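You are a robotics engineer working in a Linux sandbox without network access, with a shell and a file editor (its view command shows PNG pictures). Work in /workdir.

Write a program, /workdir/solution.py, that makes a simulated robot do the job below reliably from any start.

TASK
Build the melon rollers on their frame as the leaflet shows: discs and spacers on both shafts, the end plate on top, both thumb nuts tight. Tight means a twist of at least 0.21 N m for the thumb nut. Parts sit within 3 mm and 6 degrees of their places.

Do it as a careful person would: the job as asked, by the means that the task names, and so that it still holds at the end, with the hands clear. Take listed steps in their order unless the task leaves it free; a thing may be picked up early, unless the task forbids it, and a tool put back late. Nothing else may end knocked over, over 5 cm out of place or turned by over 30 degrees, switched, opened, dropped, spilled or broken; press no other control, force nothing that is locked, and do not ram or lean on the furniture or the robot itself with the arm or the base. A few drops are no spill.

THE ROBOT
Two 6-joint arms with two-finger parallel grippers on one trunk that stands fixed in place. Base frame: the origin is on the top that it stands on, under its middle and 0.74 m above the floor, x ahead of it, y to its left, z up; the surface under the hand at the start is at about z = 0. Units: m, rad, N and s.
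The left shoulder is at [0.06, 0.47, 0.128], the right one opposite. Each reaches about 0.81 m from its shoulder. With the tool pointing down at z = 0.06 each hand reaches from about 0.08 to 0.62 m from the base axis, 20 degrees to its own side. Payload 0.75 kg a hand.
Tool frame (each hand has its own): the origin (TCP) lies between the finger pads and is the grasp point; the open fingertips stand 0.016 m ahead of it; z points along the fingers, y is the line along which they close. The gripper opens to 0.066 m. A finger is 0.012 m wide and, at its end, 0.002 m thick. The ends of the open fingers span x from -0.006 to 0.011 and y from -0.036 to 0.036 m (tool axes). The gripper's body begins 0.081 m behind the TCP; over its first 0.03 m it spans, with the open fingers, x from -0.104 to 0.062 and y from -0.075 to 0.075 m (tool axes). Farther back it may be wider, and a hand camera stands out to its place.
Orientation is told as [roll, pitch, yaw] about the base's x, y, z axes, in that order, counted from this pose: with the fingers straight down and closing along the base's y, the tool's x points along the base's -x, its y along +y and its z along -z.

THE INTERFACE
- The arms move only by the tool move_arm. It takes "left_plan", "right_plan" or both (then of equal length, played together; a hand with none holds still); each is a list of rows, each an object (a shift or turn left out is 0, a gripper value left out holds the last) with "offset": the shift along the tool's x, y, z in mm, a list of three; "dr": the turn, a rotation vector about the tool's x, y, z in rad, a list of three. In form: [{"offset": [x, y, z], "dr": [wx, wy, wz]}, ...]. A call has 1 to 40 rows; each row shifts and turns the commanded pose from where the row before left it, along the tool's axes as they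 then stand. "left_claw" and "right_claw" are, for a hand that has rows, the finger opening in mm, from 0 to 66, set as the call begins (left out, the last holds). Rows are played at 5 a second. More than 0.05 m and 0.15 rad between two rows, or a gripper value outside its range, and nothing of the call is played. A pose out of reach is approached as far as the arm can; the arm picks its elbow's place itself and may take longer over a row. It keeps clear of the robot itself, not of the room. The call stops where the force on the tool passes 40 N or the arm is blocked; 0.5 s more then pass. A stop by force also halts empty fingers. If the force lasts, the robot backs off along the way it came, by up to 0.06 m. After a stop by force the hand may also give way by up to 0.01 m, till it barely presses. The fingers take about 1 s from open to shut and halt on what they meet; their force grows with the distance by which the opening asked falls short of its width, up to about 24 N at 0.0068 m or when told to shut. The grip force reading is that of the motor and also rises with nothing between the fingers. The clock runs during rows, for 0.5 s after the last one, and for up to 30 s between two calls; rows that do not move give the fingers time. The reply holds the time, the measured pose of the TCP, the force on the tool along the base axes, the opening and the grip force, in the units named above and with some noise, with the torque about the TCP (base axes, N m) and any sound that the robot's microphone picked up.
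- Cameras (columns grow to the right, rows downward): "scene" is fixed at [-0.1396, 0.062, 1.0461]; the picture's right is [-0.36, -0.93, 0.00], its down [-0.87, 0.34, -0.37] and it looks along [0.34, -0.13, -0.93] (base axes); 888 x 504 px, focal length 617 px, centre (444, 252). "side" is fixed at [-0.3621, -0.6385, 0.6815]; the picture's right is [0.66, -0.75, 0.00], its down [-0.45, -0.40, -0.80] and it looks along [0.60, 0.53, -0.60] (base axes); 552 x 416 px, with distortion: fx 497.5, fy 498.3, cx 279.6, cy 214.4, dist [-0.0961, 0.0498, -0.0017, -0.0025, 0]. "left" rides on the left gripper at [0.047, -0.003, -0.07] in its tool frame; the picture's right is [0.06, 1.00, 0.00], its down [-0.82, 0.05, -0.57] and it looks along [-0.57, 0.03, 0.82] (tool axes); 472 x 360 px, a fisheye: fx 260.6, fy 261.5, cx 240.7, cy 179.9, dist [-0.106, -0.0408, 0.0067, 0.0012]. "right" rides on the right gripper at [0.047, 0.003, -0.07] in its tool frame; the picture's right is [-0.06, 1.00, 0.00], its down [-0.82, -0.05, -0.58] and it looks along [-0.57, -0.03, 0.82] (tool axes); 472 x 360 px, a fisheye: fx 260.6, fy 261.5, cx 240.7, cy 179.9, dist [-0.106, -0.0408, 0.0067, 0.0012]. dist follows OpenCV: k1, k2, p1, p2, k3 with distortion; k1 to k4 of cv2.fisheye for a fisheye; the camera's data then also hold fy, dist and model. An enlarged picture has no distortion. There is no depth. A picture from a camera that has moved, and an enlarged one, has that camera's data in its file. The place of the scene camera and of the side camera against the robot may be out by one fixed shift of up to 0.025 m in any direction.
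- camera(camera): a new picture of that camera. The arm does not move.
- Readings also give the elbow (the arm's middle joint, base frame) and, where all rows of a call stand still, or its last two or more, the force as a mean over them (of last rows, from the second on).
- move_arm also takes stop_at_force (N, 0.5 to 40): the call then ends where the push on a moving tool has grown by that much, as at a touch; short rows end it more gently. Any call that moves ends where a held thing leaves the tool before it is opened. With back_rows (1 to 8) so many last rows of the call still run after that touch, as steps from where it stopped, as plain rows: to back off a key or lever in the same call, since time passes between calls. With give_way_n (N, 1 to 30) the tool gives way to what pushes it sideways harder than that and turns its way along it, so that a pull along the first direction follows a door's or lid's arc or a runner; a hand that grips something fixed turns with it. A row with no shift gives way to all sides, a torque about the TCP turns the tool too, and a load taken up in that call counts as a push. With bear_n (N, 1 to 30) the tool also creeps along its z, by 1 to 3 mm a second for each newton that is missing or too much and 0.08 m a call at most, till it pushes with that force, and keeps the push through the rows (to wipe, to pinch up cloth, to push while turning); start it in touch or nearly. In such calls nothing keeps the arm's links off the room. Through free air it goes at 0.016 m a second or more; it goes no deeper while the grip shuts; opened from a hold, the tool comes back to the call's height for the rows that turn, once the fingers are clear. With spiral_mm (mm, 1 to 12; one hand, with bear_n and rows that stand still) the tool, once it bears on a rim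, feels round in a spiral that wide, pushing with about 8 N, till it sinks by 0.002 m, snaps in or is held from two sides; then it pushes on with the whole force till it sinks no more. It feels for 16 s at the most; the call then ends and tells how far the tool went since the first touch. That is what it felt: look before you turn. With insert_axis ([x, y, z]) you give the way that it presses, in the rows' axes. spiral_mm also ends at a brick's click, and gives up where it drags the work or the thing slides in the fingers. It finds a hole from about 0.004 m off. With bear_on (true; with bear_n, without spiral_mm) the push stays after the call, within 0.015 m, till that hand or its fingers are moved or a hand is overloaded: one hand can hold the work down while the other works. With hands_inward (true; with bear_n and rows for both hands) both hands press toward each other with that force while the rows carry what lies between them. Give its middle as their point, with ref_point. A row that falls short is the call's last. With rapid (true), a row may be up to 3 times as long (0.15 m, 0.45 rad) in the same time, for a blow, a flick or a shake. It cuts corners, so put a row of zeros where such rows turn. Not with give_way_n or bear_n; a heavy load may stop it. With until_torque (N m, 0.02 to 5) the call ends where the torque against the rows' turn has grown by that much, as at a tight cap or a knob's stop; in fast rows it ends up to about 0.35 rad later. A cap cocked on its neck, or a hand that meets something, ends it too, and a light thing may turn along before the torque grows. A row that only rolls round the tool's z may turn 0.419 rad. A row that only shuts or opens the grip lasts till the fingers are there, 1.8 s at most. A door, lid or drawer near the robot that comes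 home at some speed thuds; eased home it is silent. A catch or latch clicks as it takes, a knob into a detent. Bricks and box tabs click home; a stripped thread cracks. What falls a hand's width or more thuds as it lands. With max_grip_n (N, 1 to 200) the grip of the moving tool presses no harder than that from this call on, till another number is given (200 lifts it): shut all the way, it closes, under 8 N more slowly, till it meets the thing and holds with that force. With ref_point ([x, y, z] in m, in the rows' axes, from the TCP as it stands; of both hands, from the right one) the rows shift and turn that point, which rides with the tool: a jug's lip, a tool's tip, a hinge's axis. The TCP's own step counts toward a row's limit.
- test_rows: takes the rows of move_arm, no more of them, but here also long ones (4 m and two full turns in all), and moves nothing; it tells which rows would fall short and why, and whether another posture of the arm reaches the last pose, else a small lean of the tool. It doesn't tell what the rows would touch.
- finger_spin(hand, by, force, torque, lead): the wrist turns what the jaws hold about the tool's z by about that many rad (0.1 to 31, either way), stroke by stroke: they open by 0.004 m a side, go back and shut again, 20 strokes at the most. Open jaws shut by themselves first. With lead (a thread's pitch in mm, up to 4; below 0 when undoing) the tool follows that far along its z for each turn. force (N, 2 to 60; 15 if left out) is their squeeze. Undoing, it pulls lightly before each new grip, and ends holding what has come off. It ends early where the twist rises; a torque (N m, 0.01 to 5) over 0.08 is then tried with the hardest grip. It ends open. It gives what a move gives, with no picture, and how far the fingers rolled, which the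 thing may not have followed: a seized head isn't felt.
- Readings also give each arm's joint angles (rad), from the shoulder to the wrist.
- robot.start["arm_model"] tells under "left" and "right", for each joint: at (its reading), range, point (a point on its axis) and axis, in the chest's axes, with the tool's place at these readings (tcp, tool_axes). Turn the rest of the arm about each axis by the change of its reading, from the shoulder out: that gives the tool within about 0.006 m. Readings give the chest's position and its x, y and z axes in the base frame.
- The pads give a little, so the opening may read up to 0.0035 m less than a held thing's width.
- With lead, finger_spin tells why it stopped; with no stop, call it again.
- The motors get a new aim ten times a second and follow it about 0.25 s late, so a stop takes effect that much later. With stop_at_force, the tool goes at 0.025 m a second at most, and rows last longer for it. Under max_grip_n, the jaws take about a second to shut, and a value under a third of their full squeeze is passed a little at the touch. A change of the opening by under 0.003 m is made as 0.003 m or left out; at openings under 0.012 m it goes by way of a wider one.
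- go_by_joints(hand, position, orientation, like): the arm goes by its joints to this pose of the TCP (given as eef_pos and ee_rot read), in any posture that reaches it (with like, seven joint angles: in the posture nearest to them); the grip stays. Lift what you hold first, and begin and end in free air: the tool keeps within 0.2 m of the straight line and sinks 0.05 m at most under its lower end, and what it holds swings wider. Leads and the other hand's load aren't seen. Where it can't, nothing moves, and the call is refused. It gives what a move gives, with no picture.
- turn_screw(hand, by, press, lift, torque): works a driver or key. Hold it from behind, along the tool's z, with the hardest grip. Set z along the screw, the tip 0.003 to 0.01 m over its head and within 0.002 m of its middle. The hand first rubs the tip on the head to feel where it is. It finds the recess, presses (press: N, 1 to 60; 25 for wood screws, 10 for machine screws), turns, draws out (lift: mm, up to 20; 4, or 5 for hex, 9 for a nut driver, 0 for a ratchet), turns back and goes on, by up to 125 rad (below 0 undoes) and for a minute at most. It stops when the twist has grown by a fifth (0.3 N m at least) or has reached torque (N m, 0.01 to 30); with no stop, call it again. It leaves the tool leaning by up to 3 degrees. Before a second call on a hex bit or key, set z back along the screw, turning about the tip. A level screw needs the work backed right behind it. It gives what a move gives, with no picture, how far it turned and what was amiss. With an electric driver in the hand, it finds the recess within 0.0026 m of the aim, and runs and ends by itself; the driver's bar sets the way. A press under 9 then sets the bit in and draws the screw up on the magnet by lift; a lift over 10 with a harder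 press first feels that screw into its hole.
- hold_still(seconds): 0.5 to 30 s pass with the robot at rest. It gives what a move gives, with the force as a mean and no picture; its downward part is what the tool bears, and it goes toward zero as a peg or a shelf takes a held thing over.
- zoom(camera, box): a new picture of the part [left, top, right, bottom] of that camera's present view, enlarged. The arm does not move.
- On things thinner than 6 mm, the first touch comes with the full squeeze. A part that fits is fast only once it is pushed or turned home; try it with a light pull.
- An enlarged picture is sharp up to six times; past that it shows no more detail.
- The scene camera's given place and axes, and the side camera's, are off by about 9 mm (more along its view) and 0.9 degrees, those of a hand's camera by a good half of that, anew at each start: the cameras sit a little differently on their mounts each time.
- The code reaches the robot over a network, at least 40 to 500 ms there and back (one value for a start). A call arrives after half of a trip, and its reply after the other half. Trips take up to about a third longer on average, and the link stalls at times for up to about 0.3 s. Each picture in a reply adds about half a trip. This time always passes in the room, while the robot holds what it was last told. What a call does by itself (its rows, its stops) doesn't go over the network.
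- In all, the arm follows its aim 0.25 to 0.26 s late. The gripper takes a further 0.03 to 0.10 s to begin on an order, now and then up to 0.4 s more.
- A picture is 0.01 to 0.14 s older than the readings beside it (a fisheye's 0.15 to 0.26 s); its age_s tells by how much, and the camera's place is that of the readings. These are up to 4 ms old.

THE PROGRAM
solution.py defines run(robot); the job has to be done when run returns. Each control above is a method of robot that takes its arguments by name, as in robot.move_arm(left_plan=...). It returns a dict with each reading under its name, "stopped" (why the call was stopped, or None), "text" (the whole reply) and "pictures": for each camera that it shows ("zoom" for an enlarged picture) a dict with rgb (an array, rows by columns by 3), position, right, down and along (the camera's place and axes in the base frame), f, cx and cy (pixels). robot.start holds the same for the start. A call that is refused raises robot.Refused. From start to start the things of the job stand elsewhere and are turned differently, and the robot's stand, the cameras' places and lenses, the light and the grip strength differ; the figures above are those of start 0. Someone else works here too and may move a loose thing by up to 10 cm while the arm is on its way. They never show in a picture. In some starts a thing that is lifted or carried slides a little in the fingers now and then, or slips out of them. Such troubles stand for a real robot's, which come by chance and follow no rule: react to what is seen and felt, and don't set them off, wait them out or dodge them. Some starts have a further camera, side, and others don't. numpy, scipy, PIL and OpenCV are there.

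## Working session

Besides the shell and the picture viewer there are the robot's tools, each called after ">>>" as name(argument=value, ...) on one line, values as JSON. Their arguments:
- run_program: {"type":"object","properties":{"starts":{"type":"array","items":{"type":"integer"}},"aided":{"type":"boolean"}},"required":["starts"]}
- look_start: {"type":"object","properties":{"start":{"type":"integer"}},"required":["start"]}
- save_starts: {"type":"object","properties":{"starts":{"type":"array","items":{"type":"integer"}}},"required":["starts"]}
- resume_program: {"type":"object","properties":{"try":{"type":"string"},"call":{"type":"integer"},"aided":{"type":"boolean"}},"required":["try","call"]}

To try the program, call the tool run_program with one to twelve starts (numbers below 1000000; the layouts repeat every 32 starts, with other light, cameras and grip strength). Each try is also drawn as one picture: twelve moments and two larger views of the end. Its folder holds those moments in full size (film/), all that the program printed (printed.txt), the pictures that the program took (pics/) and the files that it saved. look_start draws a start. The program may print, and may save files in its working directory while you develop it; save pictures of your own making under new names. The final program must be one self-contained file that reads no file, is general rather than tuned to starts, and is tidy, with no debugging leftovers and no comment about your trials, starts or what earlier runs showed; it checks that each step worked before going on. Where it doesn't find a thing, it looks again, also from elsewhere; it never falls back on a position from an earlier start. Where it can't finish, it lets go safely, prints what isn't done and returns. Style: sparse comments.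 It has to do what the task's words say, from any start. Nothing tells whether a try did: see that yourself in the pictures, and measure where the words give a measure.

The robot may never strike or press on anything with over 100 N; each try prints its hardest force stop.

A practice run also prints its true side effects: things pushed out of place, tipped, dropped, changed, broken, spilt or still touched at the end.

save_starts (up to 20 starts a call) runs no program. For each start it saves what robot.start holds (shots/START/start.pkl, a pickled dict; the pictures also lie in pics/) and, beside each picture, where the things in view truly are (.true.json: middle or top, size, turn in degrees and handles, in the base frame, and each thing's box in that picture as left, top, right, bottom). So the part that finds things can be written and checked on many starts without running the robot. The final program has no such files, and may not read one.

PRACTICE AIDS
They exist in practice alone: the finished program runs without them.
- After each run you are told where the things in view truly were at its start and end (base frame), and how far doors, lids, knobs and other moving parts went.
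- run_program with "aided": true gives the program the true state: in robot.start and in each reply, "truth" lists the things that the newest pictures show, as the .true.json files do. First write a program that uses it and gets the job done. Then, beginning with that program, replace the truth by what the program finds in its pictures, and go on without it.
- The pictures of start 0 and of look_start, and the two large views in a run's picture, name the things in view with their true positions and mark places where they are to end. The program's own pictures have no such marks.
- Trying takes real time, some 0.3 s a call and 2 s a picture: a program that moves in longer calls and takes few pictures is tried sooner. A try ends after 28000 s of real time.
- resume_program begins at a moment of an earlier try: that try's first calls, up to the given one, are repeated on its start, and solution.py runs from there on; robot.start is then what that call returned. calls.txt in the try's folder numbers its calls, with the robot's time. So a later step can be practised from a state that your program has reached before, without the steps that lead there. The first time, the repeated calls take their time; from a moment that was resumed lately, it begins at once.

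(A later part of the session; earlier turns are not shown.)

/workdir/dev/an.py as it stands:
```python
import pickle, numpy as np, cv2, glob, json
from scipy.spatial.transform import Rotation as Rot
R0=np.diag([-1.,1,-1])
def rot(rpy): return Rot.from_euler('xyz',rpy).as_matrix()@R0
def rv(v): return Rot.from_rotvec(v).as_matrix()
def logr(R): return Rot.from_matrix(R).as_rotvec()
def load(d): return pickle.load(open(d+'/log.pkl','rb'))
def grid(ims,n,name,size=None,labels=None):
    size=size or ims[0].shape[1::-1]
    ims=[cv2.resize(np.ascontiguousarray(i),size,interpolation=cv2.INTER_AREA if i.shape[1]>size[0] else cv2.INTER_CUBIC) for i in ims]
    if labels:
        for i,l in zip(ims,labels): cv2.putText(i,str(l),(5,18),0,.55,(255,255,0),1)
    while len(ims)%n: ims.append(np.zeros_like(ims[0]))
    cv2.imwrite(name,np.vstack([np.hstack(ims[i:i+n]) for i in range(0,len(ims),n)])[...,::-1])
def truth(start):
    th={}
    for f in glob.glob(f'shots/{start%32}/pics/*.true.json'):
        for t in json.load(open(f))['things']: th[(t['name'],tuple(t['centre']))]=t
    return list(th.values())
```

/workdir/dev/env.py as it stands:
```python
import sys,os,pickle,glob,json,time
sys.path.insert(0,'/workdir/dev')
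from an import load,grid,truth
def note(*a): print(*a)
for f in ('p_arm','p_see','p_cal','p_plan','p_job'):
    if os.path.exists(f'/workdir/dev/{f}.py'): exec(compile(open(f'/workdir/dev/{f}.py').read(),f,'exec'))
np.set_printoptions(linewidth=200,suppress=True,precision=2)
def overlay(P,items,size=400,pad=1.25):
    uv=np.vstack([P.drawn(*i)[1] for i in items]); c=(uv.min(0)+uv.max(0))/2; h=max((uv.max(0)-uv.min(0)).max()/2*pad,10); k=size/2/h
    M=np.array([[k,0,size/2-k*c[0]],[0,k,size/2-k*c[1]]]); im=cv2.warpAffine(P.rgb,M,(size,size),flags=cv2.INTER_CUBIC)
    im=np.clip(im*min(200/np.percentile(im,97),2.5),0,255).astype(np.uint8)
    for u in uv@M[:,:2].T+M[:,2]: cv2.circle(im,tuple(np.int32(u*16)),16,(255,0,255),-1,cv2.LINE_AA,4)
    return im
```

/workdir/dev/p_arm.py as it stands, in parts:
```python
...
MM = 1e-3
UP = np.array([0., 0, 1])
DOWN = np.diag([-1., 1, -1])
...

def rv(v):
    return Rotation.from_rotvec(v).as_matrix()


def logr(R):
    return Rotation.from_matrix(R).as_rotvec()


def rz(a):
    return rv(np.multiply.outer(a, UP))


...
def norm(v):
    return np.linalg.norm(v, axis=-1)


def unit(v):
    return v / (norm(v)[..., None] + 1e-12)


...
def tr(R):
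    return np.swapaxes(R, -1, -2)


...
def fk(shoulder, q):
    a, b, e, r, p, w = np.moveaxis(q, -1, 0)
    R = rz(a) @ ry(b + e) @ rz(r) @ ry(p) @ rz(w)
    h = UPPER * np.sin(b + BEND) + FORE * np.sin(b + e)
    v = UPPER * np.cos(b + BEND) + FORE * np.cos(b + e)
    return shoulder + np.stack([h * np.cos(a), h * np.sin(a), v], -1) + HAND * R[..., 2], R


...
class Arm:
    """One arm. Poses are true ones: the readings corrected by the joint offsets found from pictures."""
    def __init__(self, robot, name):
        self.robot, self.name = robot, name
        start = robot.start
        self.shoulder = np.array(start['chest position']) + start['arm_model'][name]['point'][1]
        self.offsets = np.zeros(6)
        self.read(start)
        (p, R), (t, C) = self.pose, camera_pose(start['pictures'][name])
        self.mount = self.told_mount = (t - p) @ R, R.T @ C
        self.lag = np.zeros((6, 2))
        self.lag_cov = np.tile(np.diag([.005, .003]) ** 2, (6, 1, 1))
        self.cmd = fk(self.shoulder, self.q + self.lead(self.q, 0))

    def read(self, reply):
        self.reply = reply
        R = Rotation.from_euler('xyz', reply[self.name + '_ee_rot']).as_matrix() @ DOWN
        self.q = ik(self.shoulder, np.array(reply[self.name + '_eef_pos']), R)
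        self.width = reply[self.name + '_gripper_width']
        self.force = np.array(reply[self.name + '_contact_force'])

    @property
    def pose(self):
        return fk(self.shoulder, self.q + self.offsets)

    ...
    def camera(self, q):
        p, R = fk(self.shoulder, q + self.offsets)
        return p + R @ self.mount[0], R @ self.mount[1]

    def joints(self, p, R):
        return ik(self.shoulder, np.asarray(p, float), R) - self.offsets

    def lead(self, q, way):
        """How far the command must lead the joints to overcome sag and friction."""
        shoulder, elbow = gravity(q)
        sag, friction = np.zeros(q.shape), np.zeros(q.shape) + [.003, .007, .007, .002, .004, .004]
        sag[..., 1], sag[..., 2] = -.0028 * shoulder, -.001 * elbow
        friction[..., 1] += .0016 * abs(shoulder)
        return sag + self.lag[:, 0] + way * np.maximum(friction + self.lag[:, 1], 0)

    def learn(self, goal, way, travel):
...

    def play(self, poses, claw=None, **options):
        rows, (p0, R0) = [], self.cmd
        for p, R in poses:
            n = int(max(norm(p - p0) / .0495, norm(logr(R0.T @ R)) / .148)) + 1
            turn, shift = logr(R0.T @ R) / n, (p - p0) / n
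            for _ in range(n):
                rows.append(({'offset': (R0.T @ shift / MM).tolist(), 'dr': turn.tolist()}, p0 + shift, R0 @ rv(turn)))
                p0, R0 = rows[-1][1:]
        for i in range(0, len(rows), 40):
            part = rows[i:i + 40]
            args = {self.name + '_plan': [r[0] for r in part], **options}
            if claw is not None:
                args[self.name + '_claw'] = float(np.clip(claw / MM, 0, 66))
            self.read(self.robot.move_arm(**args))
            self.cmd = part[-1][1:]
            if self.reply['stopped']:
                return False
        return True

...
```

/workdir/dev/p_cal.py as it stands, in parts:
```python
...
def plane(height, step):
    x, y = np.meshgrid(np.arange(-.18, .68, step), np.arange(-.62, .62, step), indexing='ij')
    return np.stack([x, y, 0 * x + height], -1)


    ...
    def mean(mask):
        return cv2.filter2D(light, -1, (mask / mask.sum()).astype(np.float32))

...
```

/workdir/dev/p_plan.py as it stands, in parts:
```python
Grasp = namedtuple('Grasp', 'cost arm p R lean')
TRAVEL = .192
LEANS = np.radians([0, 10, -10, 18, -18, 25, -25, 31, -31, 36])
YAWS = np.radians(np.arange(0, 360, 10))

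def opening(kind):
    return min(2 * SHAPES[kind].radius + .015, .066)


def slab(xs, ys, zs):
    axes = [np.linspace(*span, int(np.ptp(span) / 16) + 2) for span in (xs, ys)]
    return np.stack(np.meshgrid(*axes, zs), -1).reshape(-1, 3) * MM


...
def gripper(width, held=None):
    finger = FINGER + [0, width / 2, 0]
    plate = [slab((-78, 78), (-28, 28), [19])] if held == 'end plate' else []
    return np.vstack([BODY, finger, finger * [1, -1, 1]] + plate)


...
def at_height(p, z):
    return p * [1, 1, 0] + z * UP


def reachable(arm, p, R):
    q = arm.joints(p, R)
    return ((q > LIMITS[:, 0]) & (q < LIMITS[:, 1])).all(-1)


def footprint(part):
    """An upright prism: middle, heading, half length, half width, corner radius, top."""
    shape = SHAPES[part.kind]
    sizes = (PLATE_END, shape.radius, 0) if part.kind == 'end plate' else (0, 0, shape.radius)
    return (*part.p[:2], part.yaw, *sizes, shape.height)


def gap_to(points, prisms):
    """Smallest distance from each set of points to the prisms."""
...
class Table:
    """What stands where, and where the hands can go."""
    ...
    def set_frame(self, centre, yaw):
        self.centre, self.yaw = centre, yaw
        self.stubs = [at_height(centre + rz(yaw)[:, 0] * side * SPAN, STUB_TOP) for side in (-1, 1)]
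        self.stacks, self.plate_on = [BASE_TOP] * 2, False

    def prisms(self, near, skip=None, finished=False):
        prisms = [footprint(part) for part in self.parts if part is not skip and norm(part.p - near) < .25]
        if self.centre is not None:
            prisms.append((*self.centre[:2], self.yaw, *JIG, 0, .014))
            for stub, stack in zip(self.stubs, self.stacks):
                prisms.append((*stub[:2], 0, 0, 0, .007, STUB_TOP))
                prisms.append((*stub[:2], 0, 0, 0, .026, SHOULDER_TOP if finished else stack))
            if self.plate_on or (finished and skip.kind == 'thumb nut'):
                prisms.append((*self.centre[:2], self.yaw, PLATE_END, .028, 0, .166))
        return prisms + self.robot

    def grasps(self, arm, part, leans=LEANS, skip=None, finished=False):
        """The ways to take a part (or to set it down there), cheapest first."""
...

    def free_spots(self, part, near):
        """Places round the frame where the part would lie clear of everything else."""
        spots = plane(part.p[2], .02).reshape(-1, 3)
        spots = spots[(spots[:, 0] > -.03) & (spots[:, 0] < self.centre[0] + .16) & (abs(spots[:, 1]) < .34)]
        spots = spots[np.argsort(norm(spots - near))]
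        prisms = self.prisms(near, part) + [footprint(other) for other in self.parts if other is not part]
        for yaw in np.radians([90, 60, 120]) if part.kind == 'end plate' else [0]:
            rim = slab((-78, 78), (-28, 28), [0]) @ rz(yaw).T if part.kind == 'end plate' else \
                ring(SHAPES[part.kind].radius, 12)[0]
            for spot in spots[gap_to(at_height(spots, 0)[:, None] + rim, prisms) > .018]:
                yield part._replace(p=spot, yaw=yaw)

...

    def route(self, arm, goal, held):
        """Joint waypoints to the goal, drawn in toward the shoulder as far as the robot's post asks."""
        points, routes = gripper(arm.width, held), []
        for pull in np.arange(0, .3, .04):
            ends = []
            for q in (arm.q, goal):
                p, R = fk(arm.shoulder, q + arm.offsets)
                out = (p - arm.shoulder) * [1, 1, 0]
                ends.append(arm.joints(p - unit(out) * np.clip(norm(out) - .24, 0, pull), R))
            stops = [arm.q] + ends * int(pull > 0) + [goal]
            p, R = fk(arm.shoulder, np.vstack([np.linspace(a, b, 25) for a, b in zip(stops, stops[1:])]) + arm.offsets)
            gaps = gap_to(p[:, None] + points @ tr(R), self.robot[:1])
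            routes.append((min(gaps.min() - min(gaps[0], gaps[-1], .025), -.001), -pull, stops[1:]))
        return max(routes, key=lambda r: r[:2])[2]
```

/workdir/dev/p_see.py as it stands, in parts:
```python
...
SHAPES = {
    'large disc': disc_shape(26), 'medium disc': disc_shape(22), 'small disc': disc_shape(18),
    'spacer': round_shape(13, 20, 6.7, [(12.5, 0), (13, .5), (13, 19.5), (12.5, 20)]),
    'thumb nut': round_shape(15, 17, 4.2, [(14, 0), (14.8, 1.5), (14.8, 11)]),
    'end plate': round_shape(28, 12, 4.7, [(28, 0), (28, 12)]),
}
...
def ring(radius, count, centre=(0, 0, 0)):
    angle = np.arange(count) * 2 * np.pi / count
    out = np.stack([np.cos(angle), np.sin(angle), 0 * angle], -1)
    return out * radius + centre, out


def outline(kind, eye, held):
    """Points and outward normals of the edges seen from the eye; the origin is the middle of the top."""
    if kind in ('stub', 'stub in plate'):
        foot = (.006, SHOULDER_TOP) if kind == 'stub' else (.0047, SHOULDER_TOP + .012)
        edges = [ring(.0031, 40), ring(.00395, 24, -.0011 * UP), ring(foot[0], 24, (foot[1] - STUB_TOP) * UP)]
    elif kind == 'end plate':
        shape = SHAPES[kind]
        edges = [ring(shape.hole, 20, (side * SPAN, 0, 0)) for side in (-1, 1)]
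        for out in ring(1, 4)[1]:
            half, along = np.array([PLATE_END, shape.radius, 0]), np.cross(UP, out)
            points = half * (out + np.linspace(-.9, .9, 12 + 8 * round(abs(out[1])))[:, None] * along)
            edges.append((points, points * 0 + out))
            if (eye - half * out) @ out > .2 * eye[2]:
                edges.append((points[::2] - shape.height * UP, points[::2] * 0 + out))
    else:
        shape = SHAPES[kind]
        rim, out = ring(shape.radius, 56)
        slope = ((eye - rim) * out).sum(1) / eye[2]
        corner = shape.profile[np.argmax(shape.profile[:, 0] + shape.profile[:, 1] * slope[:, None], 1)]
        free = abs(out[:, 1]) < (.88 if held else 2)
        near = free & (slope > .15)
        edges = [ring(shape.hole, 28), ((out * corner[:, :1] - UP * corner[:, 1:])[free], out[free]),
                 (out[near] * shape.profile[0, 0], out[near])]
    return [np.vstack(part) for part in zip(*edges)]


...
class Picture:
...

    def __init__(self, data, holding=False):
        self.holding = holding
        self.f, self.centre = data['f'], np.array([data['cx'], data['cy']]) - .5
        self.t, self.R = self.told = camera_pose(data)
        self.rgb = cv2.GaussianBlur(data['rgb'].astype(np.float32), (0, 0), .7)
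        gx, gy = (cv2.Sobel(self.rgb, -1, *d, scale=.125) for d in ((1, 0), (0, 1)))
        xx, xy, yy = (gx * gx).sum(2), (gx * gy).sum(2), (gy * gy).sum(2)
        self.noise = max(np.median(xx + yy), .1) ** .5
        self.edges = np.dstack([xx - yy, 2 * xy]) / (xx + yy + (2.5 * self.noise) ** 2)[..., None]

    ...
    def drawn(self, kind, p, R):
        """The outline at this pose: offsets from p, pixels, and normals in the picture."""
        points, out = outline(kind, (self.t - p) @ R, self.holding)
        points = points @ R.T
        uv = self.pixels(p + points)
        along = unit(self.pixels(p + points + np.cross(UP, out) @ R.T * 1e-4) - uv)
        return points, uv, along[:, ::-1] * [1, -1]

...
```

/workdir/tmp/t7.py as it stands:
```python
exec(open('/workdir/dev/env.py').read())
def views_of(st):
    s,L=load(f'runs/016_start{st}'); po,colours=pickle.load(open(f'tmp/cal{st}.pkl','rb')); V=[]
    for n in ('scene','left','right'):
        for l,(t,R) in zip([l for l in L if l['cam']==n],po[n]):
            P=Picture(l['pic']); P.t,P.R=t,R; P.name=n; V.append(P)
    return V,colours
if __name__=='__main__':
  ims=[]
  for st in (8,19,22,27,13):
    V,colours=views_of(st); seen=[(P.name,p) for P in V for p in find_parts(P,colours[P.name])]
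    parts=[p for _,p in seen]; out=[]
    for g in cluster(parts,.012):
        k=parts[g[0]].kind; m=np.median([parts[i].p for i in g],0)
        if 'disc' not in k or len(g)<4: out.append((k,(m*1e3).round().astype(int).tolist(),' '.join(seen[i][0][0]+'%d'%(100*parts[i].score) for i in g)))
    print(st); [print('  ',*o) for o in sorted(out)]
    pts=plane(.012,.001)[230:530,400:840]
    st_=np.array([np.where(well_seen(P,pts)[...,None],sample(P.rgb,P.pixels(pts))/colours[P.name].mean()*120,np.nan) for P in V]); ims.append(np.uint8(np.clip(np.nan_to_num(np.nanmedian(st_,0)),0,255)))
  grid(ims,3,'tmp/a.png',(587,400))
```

```bash
cd /workdir; python - <<'E'
import pickle,numpy as np
for st in range(0,32,3):
    s=pickle.load(open(f'shots/{st}/start.pkl','rb'))
    print(st,[(n,p['rgb'].shape[:2],round(p['f'])) for n,p in s['pictures'].items()])
print({k:v for k,v in s['pictures']['left'].items() if k!='rgb'})
print([k for k in s])
E
grep -h -i "fall short\|would" runs/*/printed.txt | cut -c1-400 | head -8; grep -n "test_rows" dev/*.py | head; grep -h "^z0.145\|^z0.165\|^spiral\|^palm" runs/*/printed.txt | cut -c1-330 | head -12
```

```text
0 [('scene', (504, 888), 617), ('right', (360, 472), 261), ('left', (360, 472), 261), ('side', (416, 552), 498)]
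3 [('scene', (504, 888), 442), ('right', (360, 472), 261), ('left', (360, 472), 261), ('side', (416, 552), 365)]
6 [('scene', (504, 888), 636), ('right', (360, 472), 261), ('left', (360, 472), 261), ('side', (416, 552), 512)]
9 [('scene', (504, 888), 565), ('right', (360, 472), 261), ('left', (360, 472), 261), ('side', (416, 552), 404)]
12 [('scene', (504, 888), 510), ('right', (360, 472), 261), ('left', (360, 472), 261), ('side', (416, 552), 512)]
15 [('scene', (504, 888), 524), ('right', (360, 472), 261), ('left', (360, 472), 261), ('side', (416, 552), 409)]
18 [('scene', (504, 888), 608), ('right', (360, 472), 261), ('left', (360, 472), 261), ('side', (416, 552), 512)]
21 [('scene', (504, 888), 533), ('right', (360, 472), 261), ('left', (360, 472), 261), ('side', (416, 552), 403)]
24 [('scene', (504, 888), 692), ('right', (360, 472), 261), ('left', (360, 472), 261), ('side', (416, 552), 512)]
27 [('scene', (504, 888), 507), ('right', (360, 472), 261), ('left', (360, 472), 261), ('side', (416, 552), 512)]
30 [('scene', (504, 888), 551), ('right', (360, 472), 261), ('left', (360, 472), 261), ('side', (416, 552), 412)]
{'position': array([0.2317, 0.2144, 0.3628]), 'right': array([-0.0575,  0.9984,  0.007 ]), 'down': array([0.8208, 0.0433, 0.5695]), 'along': array([ 0.5683,  0.0384, -0.8219]), 'f': 260.6, 'cx': 240.7, 'cy': 179.9, 'fy': 261.5, 'dist': array([-0.106 , -0.0408,  0.0067,  0.0012]), 'model': 'fisheye', 'age_s': 0.207}
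['stopped', 'text', 'time', 'left_eef_pos', 'left_ee_rot', 'left_contact_force', 'left_ft_torque', 'left_gripper_width', 'left_grasp_force', 'left_joint angles', 'left_elbow', 'right_eef_pos', 'right_ee_rot', 'right_contact_force', 'right_ft_torque', 'right_gripper_width', 'right_grasp_force', 'right_joint angles', 'right_elbow', 'chest position', 'chest axes', 'pictures', 'arm_model']
{'stopped': None, 'text': 'right hand would fall short: row 1 (row 1: the arm is stretched; short by 0.223 m and 0.0 rad; no clear posture reaches the last pose from here)', 'right hand would fall short': 'row 1 (row 1: the arm is stretched; short by 0.223 m and 0.0 rad; no clear posture reaches the last pose from here)', 'pictures': {}}
dev/e3.py:17:    print(robot.test_rows(right_plan=[{'offset':[-200,500,-100]}]))
palm t 78.8 [223.1 -97.7 176.1]   F [-2.8 -5.1 -3.4] w 0.0 17.2 stopped in row 2 (right hand): the force on the tool changed by as much as was asked; the commanded pose now lies on the row's line, as far along as the tool got 
z0.165 t 25.9 [224.5 -95.  166.8] ('err', [-0.2, -1.0, 1.8]) [ 0.1 -0.1  0.1] F [-0.9 -1.1 -0.9] w 0.0492 23.9  
z0.145 t 28.3 [224.4 -95.  156.1] ('err', [-0.3, -1.0, 11.1]) [ 0.9 -0.5 -0. ] F [ 0.3 -1.2  9.6] w 0.0494 24.3  
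spiral t 37.3 [226.7 -92.3  81.3]   F [-2.4 -6.5 -2.5] w 0.0494 23.5 stopped in row 3 (right hand): it sank and bears again, or is held from two sides; the commanded pose is now the measured one 
palm t 45.3 [226.2 -92.6  81. ]   F [-2.2 -5.8 15.2] w 0.0494 23.9  
z0.165 t 67.6 [225.2 -95.7 162.1] ('err', [-1.0, -1.7, -2.9]) [-0.3  0.1  0. ] F [ 0.4  0.5 -2. ] w 0.0429 24.4  
z0.145 t 69.8 [225.6 -94.9 154.1] ('err', [-0.6, -0.9, 9.1]) [ 0.7 -0.3  0. ] F [ 1.2  1.8 16.4] w 0.043 24.0  
spiral t 80.1 [226.2 -92.2  92.4]   F [-0.7 -0.2  7.7] w 0.043 24.5  
z0.165 t 110.0 [225.1 -91.3 161.7] ('err', [0.4, 0.7, -3.3]) [-0.3  0.3 -0.1] F [ 0.7  2.9 -2. ] w 0.0345 23.8  
z0.145 t 112.2 [224.7 -91.5 154.7] ('err', [0.0, 0.5, 9.7]) [ 0.8 -0.2 -0.1] F [-1.1 -2.3  9.3] w 0.0345 23.9  
spiral t 128.1 [226.5 -92.2 140.2]   F [-2.1 -7.6 -4.1] w 0.0343 24.2 stopped in row 3 (right hand): it sank and bears again, or is held from two sides; the commanded pose is now the measured one 
```

```bash
cd /workdir; python - <<'E'
s=open('dev/p_arm.py').read()
a=s.index("    def play(self"); 
s=s[:a]+'''    def send(self, rows, end, claw=None, **options):
        """Plays rows that leave the command at the given pose. Returns why the call stopped, if it did."""
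        if claw is not None:
            options[self.name + '_claw'] = float(np.clip(claw / MM, 0, 66))
        self.read(self.robot.move_arm(**{self.name + '_plan': rows}, **options))
        stopped = self.reply['stopped']
        note('sound', self.reply['time'], self.reply['sound']) if self.reply.get('sound') else 0  # DEV
        self.cmd = fk(self.shoulder, self.q) if stopped or 'spiral_mm' in options else end
        if stopped and not {'until_torque', 'spiral_mm'} & set(options):
            self.adrift = 'now the measured' not in stopped
            raise Setback(stopped)
        return stopped

    def rebase(self):
        """Makes the commanded pose known again after a stop."""
        p, R = fk(self.shoulder, self.q)
        angles = Rotation.from_matrix(R @ DOWN).as_euler('xyz')
        self.adrift = False
        self.read(self.robot.go_by_joints(hand=self.name, position=p.tolist(), orientation=angles.tolist(),
                                          like=list(self.reply[self.name + '_joint angles'])))
        self.cmd = p, R

    def rows(self, poses):
        rows, (p0, R0) = [], self.cmd
        for p, R in poses:
            n = int(max(norm(p - p0) / .0495, norm(logr(R0.T @ R)) / .148)) + 1
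            turn, shift = logr(R0.T @ R) / n, (p - p0) / n
            for _ in range(n):
                row = {'offset': (R0.T @ shift / MM).tolist(), 'dr': turn.tolist()}
                p0, R0 = p0 + shift, R0 @ rv(turn)
                rows.append((row, (p0, R0)))
        return rows

    def follow(self, path, claw=None, free=True):
        """Leads the joints along the path, with the friction fed forward."""
        path = np.array(path)
        steps = np.diff(np.vstack([self.q, path]), axis=0)
        ways = np.clip(steps * len(path) ** .5 / .0015, -1, 1)
        aims = list(path + self.lead(path, ways))
        rows = self.rows([fk(self.shoulder, q) for q in aims + [aims[-1], path[-1] + self.lead(path[-1], 0)]])
        for i in range(0, len(rows), 40):
            self.send([row for row, _ in rows[i:i + 40]], rows[i:i + 40][-1][1], claw)
        if free:
            self.learn(path[-1], ways[-1], abs(steps).sum(0).max())

    def sweep(self, q, claw=None):
        """Moves all joints evenly, which carries the tool in an arc above the straight line."""
        change, distance = q - self.q, norm(fk(self.shoulder, q + self.offsets)[0] - self.pose[0])
        n = int(max(abs(change[[0, 3, 5]]).max() / .13 + 2 * abs(change[0]), distance / .04)) + 2
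        self.follow(self.q + np.r_[.4, np.arange(1, n), n - .4, n][:, None] / n * change, claw)

    def line(self, p, R, step=.04):
        """Joint path that takes the TCP straight to the pose."""
        p0, R0 = self.pose
        turn = logr(R0.T @ R)
        n = int(max(norm(p - p0) / step, norm(turn) / .13)) + 1
        s = np.arange(1, n + 1)[:, None] / n
        if n > 3:
            s = np.r_[[[.4 / n]], s[:-1], [[1 - .4 / n]], [[1]]]
        return self.joints(p0 + s * (p - p0), R0 @ rv(s * turn))

    def go(self, p, R, step=.04, within=None, free=True):
        self.follow(self.line(p, R, step), free=free)
        for _ in range(4 if within else 0):
            if norm((self.pose[0] - p) * [1, 1, .4]) < within:
                break
            self.follow([self.joints(p, R)], free=free)

    def can_go(self, p, R):
        rows = [row for row, _ in self.rows([fk(self.shoulder, q) for q in self.line(p, R)])]
        verdict = self.robot.test_rows(**{self.name + '_plan': rows})
        return self.name + ' hand would fall short' not in verdict

    def grip(self, width):
        self.send([{'offset': [0, 0, 0]}] * 2, self.cmd, width)

    def roll(self, angle, step=.4, lead=0., **options):
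        """Turns the last joint alone; the tool advances by the lead in each full turn."""
        n, (p, R) = int(abs(angle) / step) + 1, self.cmd
        advance = lead * angle / (2 * np.pi)
        return self.send([{'offset': [0, 0, advance / n / MM], 'dr': [0, 0, angle / n]}] * n,
                         (p + advance * R[:, 2], R @ rz(angle)), **options)

    def feel_in(self, spiral):
        """Bears down and feels round until the held part sinks."""
        self.send([{'offset': [0, 0, 0]}] * 3, self.cmd, bear_n=6, spiral_mm=spiral / MM)
'''
s=s.replace('''def rv(v):''','''class Setback(Exception):
    """A step went wrong; the job looks again and retries."""


def rv(v):''',1)
s=s.replace('''        self.offsets = np.zeros(6)
        self.read(start)
''','''        self.offsets = np.zeros(6)
        self.lens = start['pictures'][name]
        self.held, self.lean, self.adrift = None, 0., False
        self.read(start)
''')
s=s.replace('''        self.force = np.array(reply[self.name + '_contact_force'])
''','''        self.force = np.array(reply[self.name + '_contact_force'])  # DEV
''')
s=s.replace('''    def joints(self, p, R):''','''    def box(self, points):
        """The part of the hand's fisheye picture that shows the points."""
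        (t, C), lens = self.camera(self.q), self.lens
        x = unit((points - t) @ C)
        angle = np.arccos(x[:, 2:])
        bent = angle * np.polyval(np.r_[lens['dist'][::-1], 1], angle ** 2)
        uv = unit(x[:, :2]) * bent * [lens['f'], lens['fy']] + [lens['cx'], lens['cy']]
        size = np.array(lens['rgb'].shape[1::-1])
        low = np.clip(uv.min(0), 0, size - 60)
        return np.r_[low, np.clip(uv.max(0), low + 60, size)].round().astype(int).tolist()

    def joints(self, p, R):''')
open('dev/p_arm.py','w').write(s)

s=open('dev/p_see.py').read()
s=s.replace('''def outline(kind, eye, held):''','''def outline(kind, eye, state):''')
s=s.replace('''(.88 if held else 2)''','''(.88 if state == 'held' else 2)''')
s=s.replace('''        edges = [ring(shape.hole, 28), ((out * corner[:, :1] - UP * corner[:, 1:])[free], out[free]),
                 (out[near] * shape.profile[0, 0], out[near])]
''','''        edges = [((out * corner[:, :1] - UP * corner[:, 1:])[free], out[free]),
                 (out[near] * shape.profile[0, 0], out[near])] + [ring(shape.hole, 28)] * (state != 'stacked')
''')
s=s.replace('''    def __init__(self, data, holding=False):
        self.holding = holding
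''','''    def __init__(self, data, camera, state='loose'):
        self.camera, self.state = camera, state
''').replace("self.holding)","self.state)")
open('dev/p_see.py','w').write(s)

s=open('dev/p_plan.py').read()
a=s.index("    def free_spots"); b=s.index("    def route")
s=s[:a]+'''    def approaches(self, arm, kind, side):
        """The upright poses from which the arm can fit a part, cheapest first."""
        over = np.mean(self.stubs, 0) if kind == 'end plate' else self.stubs[side]
        R = rz(self.yaw + (np.array([0, np.pi]) if kind == 'end plate' else YAWS)) @ DOWN
        low = at_height(over, max(LOWEST, self.stacks[side] + GRIP_HEIGHT)) + 0 * R[:, 0]
        high = at_height(low, TRAVEL)
        looking = high - LOOK_BACK * R[..., 0]
        fine = reachable(arm, low, R) & reachable(arm, high, R) & reachable(arm, looking, R)
        points = gripper(opening(kind)) @ tr(R)
        gap = np.minimum(gap_to(low[:, None] + points, self.robot), gap_to(looking[:, None] + points, self.robot))
        if kind != 'end plate':
            other = (*self.stubs[1 - side][:2], 0, 0, 0, .026, self.stacks[1 - side])
            gap = np.minimum(gap, gap_to(low[:, None] + points, [other]) + .008)
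        q = arm.joints(high, R)
        cost = (np.maximum(.02 - gap, 0) / .005) ** 2 + .1 * abs(q[:, 5]) + 2 * np.maximum(.8 - q[:, 2], 0)
        if kind != 'end plate':
            cost += .4 * (arm.shoulder @ (over - self.stubs[1 - side]) < 0)
        return [Grasp(cost[i], arm, high[i], R[i], 0.) for i in np.argsort(cost) if fine[i] and gap[i] > .005]

    def free_spots(self, part):
        """Places round the frame where the part would lie clear of everything else."""
        spots = plane(part.p[2], .02).reshape(-1, 3)
        spots = spots[(spots[:, 0] > -.03) & (spots[:, 0] < self.centre[0] + .17) & (abs(spots[:, 1]) < .36)]
        spots = spots[np.argsort(norm(spots - self.centre))]
        prisms = self.prisms(self.centre, part, reach=1)
        for yaw in self.yaw + np.radians([0, 30, -30, 60, -60, 90]) if part.kind == 'end plate' else [0]:
            rim = slab((-78, 78), (-28, 28), [0]) @ rz(yaw).T if part.kind == 'end plate' else \\
                ring(SHAPES[part.kind].radius, 12)[0]
            for spot in spots[gap_to(at_height(spots, 0)[:, None] + rim, prisms) > .018]:
                yield part._replace(p=spot, yaw=yaw)

    def spot_for(self, part, arm, lean, takers):
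        """Cost, release and place for setting a part down where one of the takers can grip it upright."""
        options = [(np.inf, None, None)]
        for spot in self.free_spots(part):
            for put in self.grasps(arm, spot, [lean], part)[:1]:
                takes = [take.cost + 4 * (other not in takers) for other in self.arms
                         for take in self.grasps(other, spot, [0], part, True)[:1]]
                options.append((put.cost + min(takes, default=np.inf), put, spot))
            if sum(option[0] < 2 for option in options) > 12:
                break
        return min(options, key=first)

    def relay(self, part, takers):
        """Cost and grasp for moving a part to a better place."""
        picks = {(arm, grasp.lean): grasp for arm in self.arms for grasp in self.grasps(arm, part)[::-1]}
        best = (np.inf, None)
        for pick in sorted(picks.values(), key=first):
            if pick.cost + 1 < best[0]:
                best = min(best, (pick.cost + self.spot_for(part, pick.arm, pick.lean, takers)[0], pick), key=first)
        return best

    def takers(self, kind, sides=(0, 1)):
        return [arm for arm in self.arms if any(self.approaches(arm, kind, side) for side in sides)]

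    def next_move(self, kind, side):
        """The part to take, its grasp, and whether it can go onto the frame in that grasp."""
        takers = self.takers(kind, [side])
        parts = [part for part in self.parts if part.kind == kind]
        moves = [(grasp.cost + self.approaches(arm, kind, side)[0].cost, part, grasp, True)
                 for arm in takers for part in parts for grasp in self.grasps(arm, part, [0])[:1]]
        for part in sorted(parts, key=lambda part: norm(part.p - self.centre)):
            if min(moves, key=first, default=[np.inf])[0] > 4:
                cost, grasp = self.relay(part, takers)
                moves.append((cost + 2.5 if grasp else np.inf, part, grasp, False))
        best = min(moves, key=first, default=[np.inf])
        return best[1:] if best[0] < np.inf else None

    def hemmed_in(self):
        """A part that the growing stacks would make hard to take, and the grasp for moving it away."""
        for part in sorted(self.parts, key=lambda part: -norm(part.p - self.centre)):
            now, later = (min([g.cost for arm in self.arms for g in self.grasps(arm, part, finished=finished)[:1]],
                              default=np.inf) for finished in (False, True))
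            if later > max(now + 1, 2.5):
                grasp = self.relay(part, self.takers(part.kind))[1]
                if grasp:
                    return part, grasp
        return None

'''+s[b:]
s=s.replace("TRAVEL = .192\n","TRAVEL, LOWEST, GRIP_HEIGHT, LOOK_BACK = .192, .085, .0193, .04\n")
s=s.replace("def opening(kind):","def first(items):\n    return items[0]\n\n\ndef opening(kind):")
s=s.replace('''    def prisms(self, near, skip=None, finished=False):
        prisms = [footprint(part) for part in self.parts if part is not skip and norm(part.p - near) < .25]''','''    def prisms(self, near, skip=None, finished=False, reach=.25):
        prisms = [footprint(part) for part in self.parts if part is not skip and norm(part.p - near) < reach]''')
s=s.replace('''        return max(routes, key=lambda r: r[:2])[2]''','''            if routes[-1][0] >= -.001:
                break
        return max(routes, key=lambda r: r[:2])[2]''')
open('dev/p_plan.py','w').write(s)
E
sed -i "s/P=Picture(l\['pic'\]);/P=Picture(l['pic'],n);/" tmp/t7.py
cat > tmp/t12.py <<'E'
exec(open('/workdir/dev/env.py').read())
class Fake: pass
O=pickle.load(open('tmp/layouts.pkl','rb'))
fix={4:(.175,0),7:(.225,-.05),8:(.125,-.05),11:(.275,0),12:(.225,.05),27:(.275,0)}
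ORDER=['large disc','medium disc','small disc','spacer','small disc','medium disc','large disc']
for st in (map(int,sys.argv[1:]) if sys.argv[1:] else range(32)):
    r=Fake(); r.start=pickle.load(open(f'shots/{st}/start.pkl','rb')); arms=[Arm(r,'left'),Arm(r,'right')]
    (c,yaw),parts=O[st]; c=np.r_[fix[st],.012] if st in fix else c; c=np.r_[np.round(c[0]/.025)*.025,np.round(c[1]/.05)*.05,.012]
    T=Table(arms); T.set_frame(c,np.pi/2); T.parts=[Part(*p) for p in parts]; t0=time.time()
    out=[]
    def move(part,g,takers,tag):
        cost,put,spot=T.spot_for(part,g.arm,g.lean,takers); T.parts=[p for p in T.parts if p is not part]+[spot]
        out.append(f'{tag}{part.kind[:3]}{g.arm.name[0].upper()}{np.degrees(g.lean):.0f}({g.cost:.1f},{cost:.1f})')
    for i in range(8):
        h=T.hemmed_in()
        if not h: break
        move(*h,T.takers(h[0].kind),'H:')
    for kind,sides in [(k,(0,1)) for k in ORDER]+[('end plate',(0,)),('thumb nut',(0,1))]:
        for side in sides:
            for i in range(5):
                m=T.next_move(kind,side)
                if not m: out.append('NONE '+kind+str(sum(p.kind==kind for p in T.parts))); break
                part,g,direct=m
                if direct:
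                    T.parts=[p for p in T.parts if p is not part]; a=T.approaches(g.arm,kind,side)[0]
                    if g.cost>2 or a.cost>1.5: out.append(f'd:{kind[:3]}({g.cost:.1f},{a.cost:.1f})')
                    break
                move(part,g,T.takers(kind,[side]),'')
            else: out.append('LOOP')
            if kind=='end plate': T.plate_on=True; T.stacks=[.148]*2
            elif kind!='thumb nut': T.stacks[side]+=SHAPES[kind].height
    print(st,c[:2].round(3).tolist(),' '.join(out),'%.0fs'%(time.time()-t0),flush=True)
E
timeout 560 python tmp/t12.py
```

```text
0 [0.225, -0.05] H:endR0(1.0,0.0) spaL0(0.0,0.1) smaR31(3.0,0.9) thuL18(0.3,0.3) 3s
1 [0.225, -0.05] spaL0(0.0,0.1) smaR-18(0.5,0.4) endL0(0.1,0.5) d:thu(3.0,0.0) thuR25(0.4,0.7) 5s
2 [0.225, 0.1] smaR0(0.0,0.0) smaR0(0.0,0.0) medR0(0.0,0.0) medR0(0.0,0.0) larR0(0.0,0.0) thuR0(0.0,0.0) 8s
3 [0.225, -0.05] H:smaR-10(2.5,0.3) spaL0(0.0,0.1) smaR-10(0.2,0.4) endR18(0.5,0.3) thuR-18(0.4,0.5) 2s
4 [0.175, 0.0] NONE thumb nut0 1s
5 [0.175, -0.0] spaR-18(0.9,0.3) smaR10(0.2,0.2) endR18(1.6,0.5) 1s
6 [0.175, -0.05] medR-10(0.2,0.2) thuR-18(0.8,0.5) 1s
7 [0.225, -0.05] smaL-18(0.8,0.4) endR18(0.6,0.6) 1s
8 [0.125, -0.05] spaL10(0.2,0.9) endL36(1.1,0.9) 3s
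9 [0.225, 0.0] d:sma(2.2,0.0) spaL-10(0.2,1.0) smaR10(0.3,0.2) endL18(0.4,0.4) thuL0(0.0,0.5) NONE thumb nut0 6s
10 [0.225, 0.1] smaL-18(0.6,0.4) smaR0(0.0,0.1) smaR0(0.0,0.1) medR0(0.1,0.1) medR10(0.2,0.3) larR0(0.0,0.0) larR0(0.0,0.0) endL10(0.6,0.2) NONE thumb nut0 2s
11 [0.275, 0.0] H:smaL0(1.2,0.0) smaR0(0.0,0.0) spaL0(0.1,0.0) smaR0(0.1,0.0) thuL-18(0.9,0.6) 2s
12 [0.225, 0.05] d:spa(3.3,0.0) smaR-10(0.5,0.3) medL-18(1.0,0.3) larL25(0.5,0.7) thuR10(0.2,0.2) 3s
13 [0.275, -0.1] spaL0(0.0,0.0) medL0(0.0,0.0) larL0(0.0,0.0) larL0(0.0,0.0) thuL0(0.0,0.0) 1s
14 [0.275, 0.05] smaR0(0.0,0.0) smaL36(0.7,1.0) larL-18(1.7,0.4) 1s
15 [0.275, 0.0] spaR10(0.2,0.2) thuR-10(0.5,0.2) 1s
16 [0.275, 0.0] spaL31(0.6,0.6) smaR0(0.0,0.3) endL25(0.7,0.5) 3s
17 [0.275, -0.1] spaR18(0.6,0.4) spaL0(0.0,0.0) smaR18(0.3,0.4) medL25(0.5,0.4) medL0(0.0,0.0) larL0(0.0,0.0) larL10(0.2,0.2) thuL0(0.0,0.0) 2s
18 [0.275, 0.0] spaL0(0.0,0.0) smaR10(0.5,0.2) medR0(0.1,0.0) endL18(0.6,0.5) 2s
19 [0.275, 0.0] spaL0(0.0,0.0) smaR0(0.0,0.0) larL0(0.0,0.0) larL-18(1.4,0.4) endR31(1.0,1.0) 2s
20 [0.275, -0.0] spaL0(0.0,0.0) smaR0(0.1,0.0) medR31(0.6,0.9) medL25(0.5,0.5) endL18(1.0,0.4) 1s
21 [0.275, 0.05] H:endL10(2.7,0.2) smaL10(0.2,0.2) smaL25(0.4,0.5) thuL-10(0.4,0.5) NONE thumb nut0 2s
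22 [0.175, 0.05] smaR0(0.0,0.7) endR0(0.3,0.7) thuR-25(0.9,0.9) 4s
23 [0.225, 0.05] smaR0(0.0,0.2) endR18(0.6,0.4) 3s
24 [0.225, 0.0] spaL0(0.0,0.5) endR25(0.6,0.8) thuL-18(0.8,0.5) 3s
25 [0.275, 0.0] spaL0(0.0,0.0) medL25(0.5,0.5) thuL0(0.0,0.0) NONE thumb nut0 1s
26 [0.275, 0.0] spaL0(0.0,0.0) smaR0(0.0,0.0) medL25(0.5,0.5) endR18(0.6,0.4) thuL0(0.1,0.0) 2s
27 [0.275, 0.0] spaL0(0.0,0.0) smaR25(0.5,0.5) d:med(3.5,0.0) endL25(0.7,0.5) thuL0(0.0,0.0) NONE thumb nut0 1s
28 [0.225, -0.05] spaL0(0.0,0.1) endR10(0.3,0.2) 2s
29 [0.275, 0.1] spaL31(1.5,0.9) smaL31(0.6,0.9) smaR31(0.5,0.6) medR0(0.0,0.0) medR0(0.0,0.0) larR0(0.0,0.0) larR0(0.0,0.0) thuR25(0.5,0.5) 2s
30 [0.275, 0.0] spaL0(0.0,0.0) smaR0(0.0,0.0) endR36(1.1,0.8) thuL10(0.2,0.2) NONE thumb nut0 1s
31 [0.225, -0.05] spaL0(0.0,0.1) d:med(2.1,0.1) endR10(0.4,0.2) thuL0(0.0,0.4) NONE thumb nut0 4s
```

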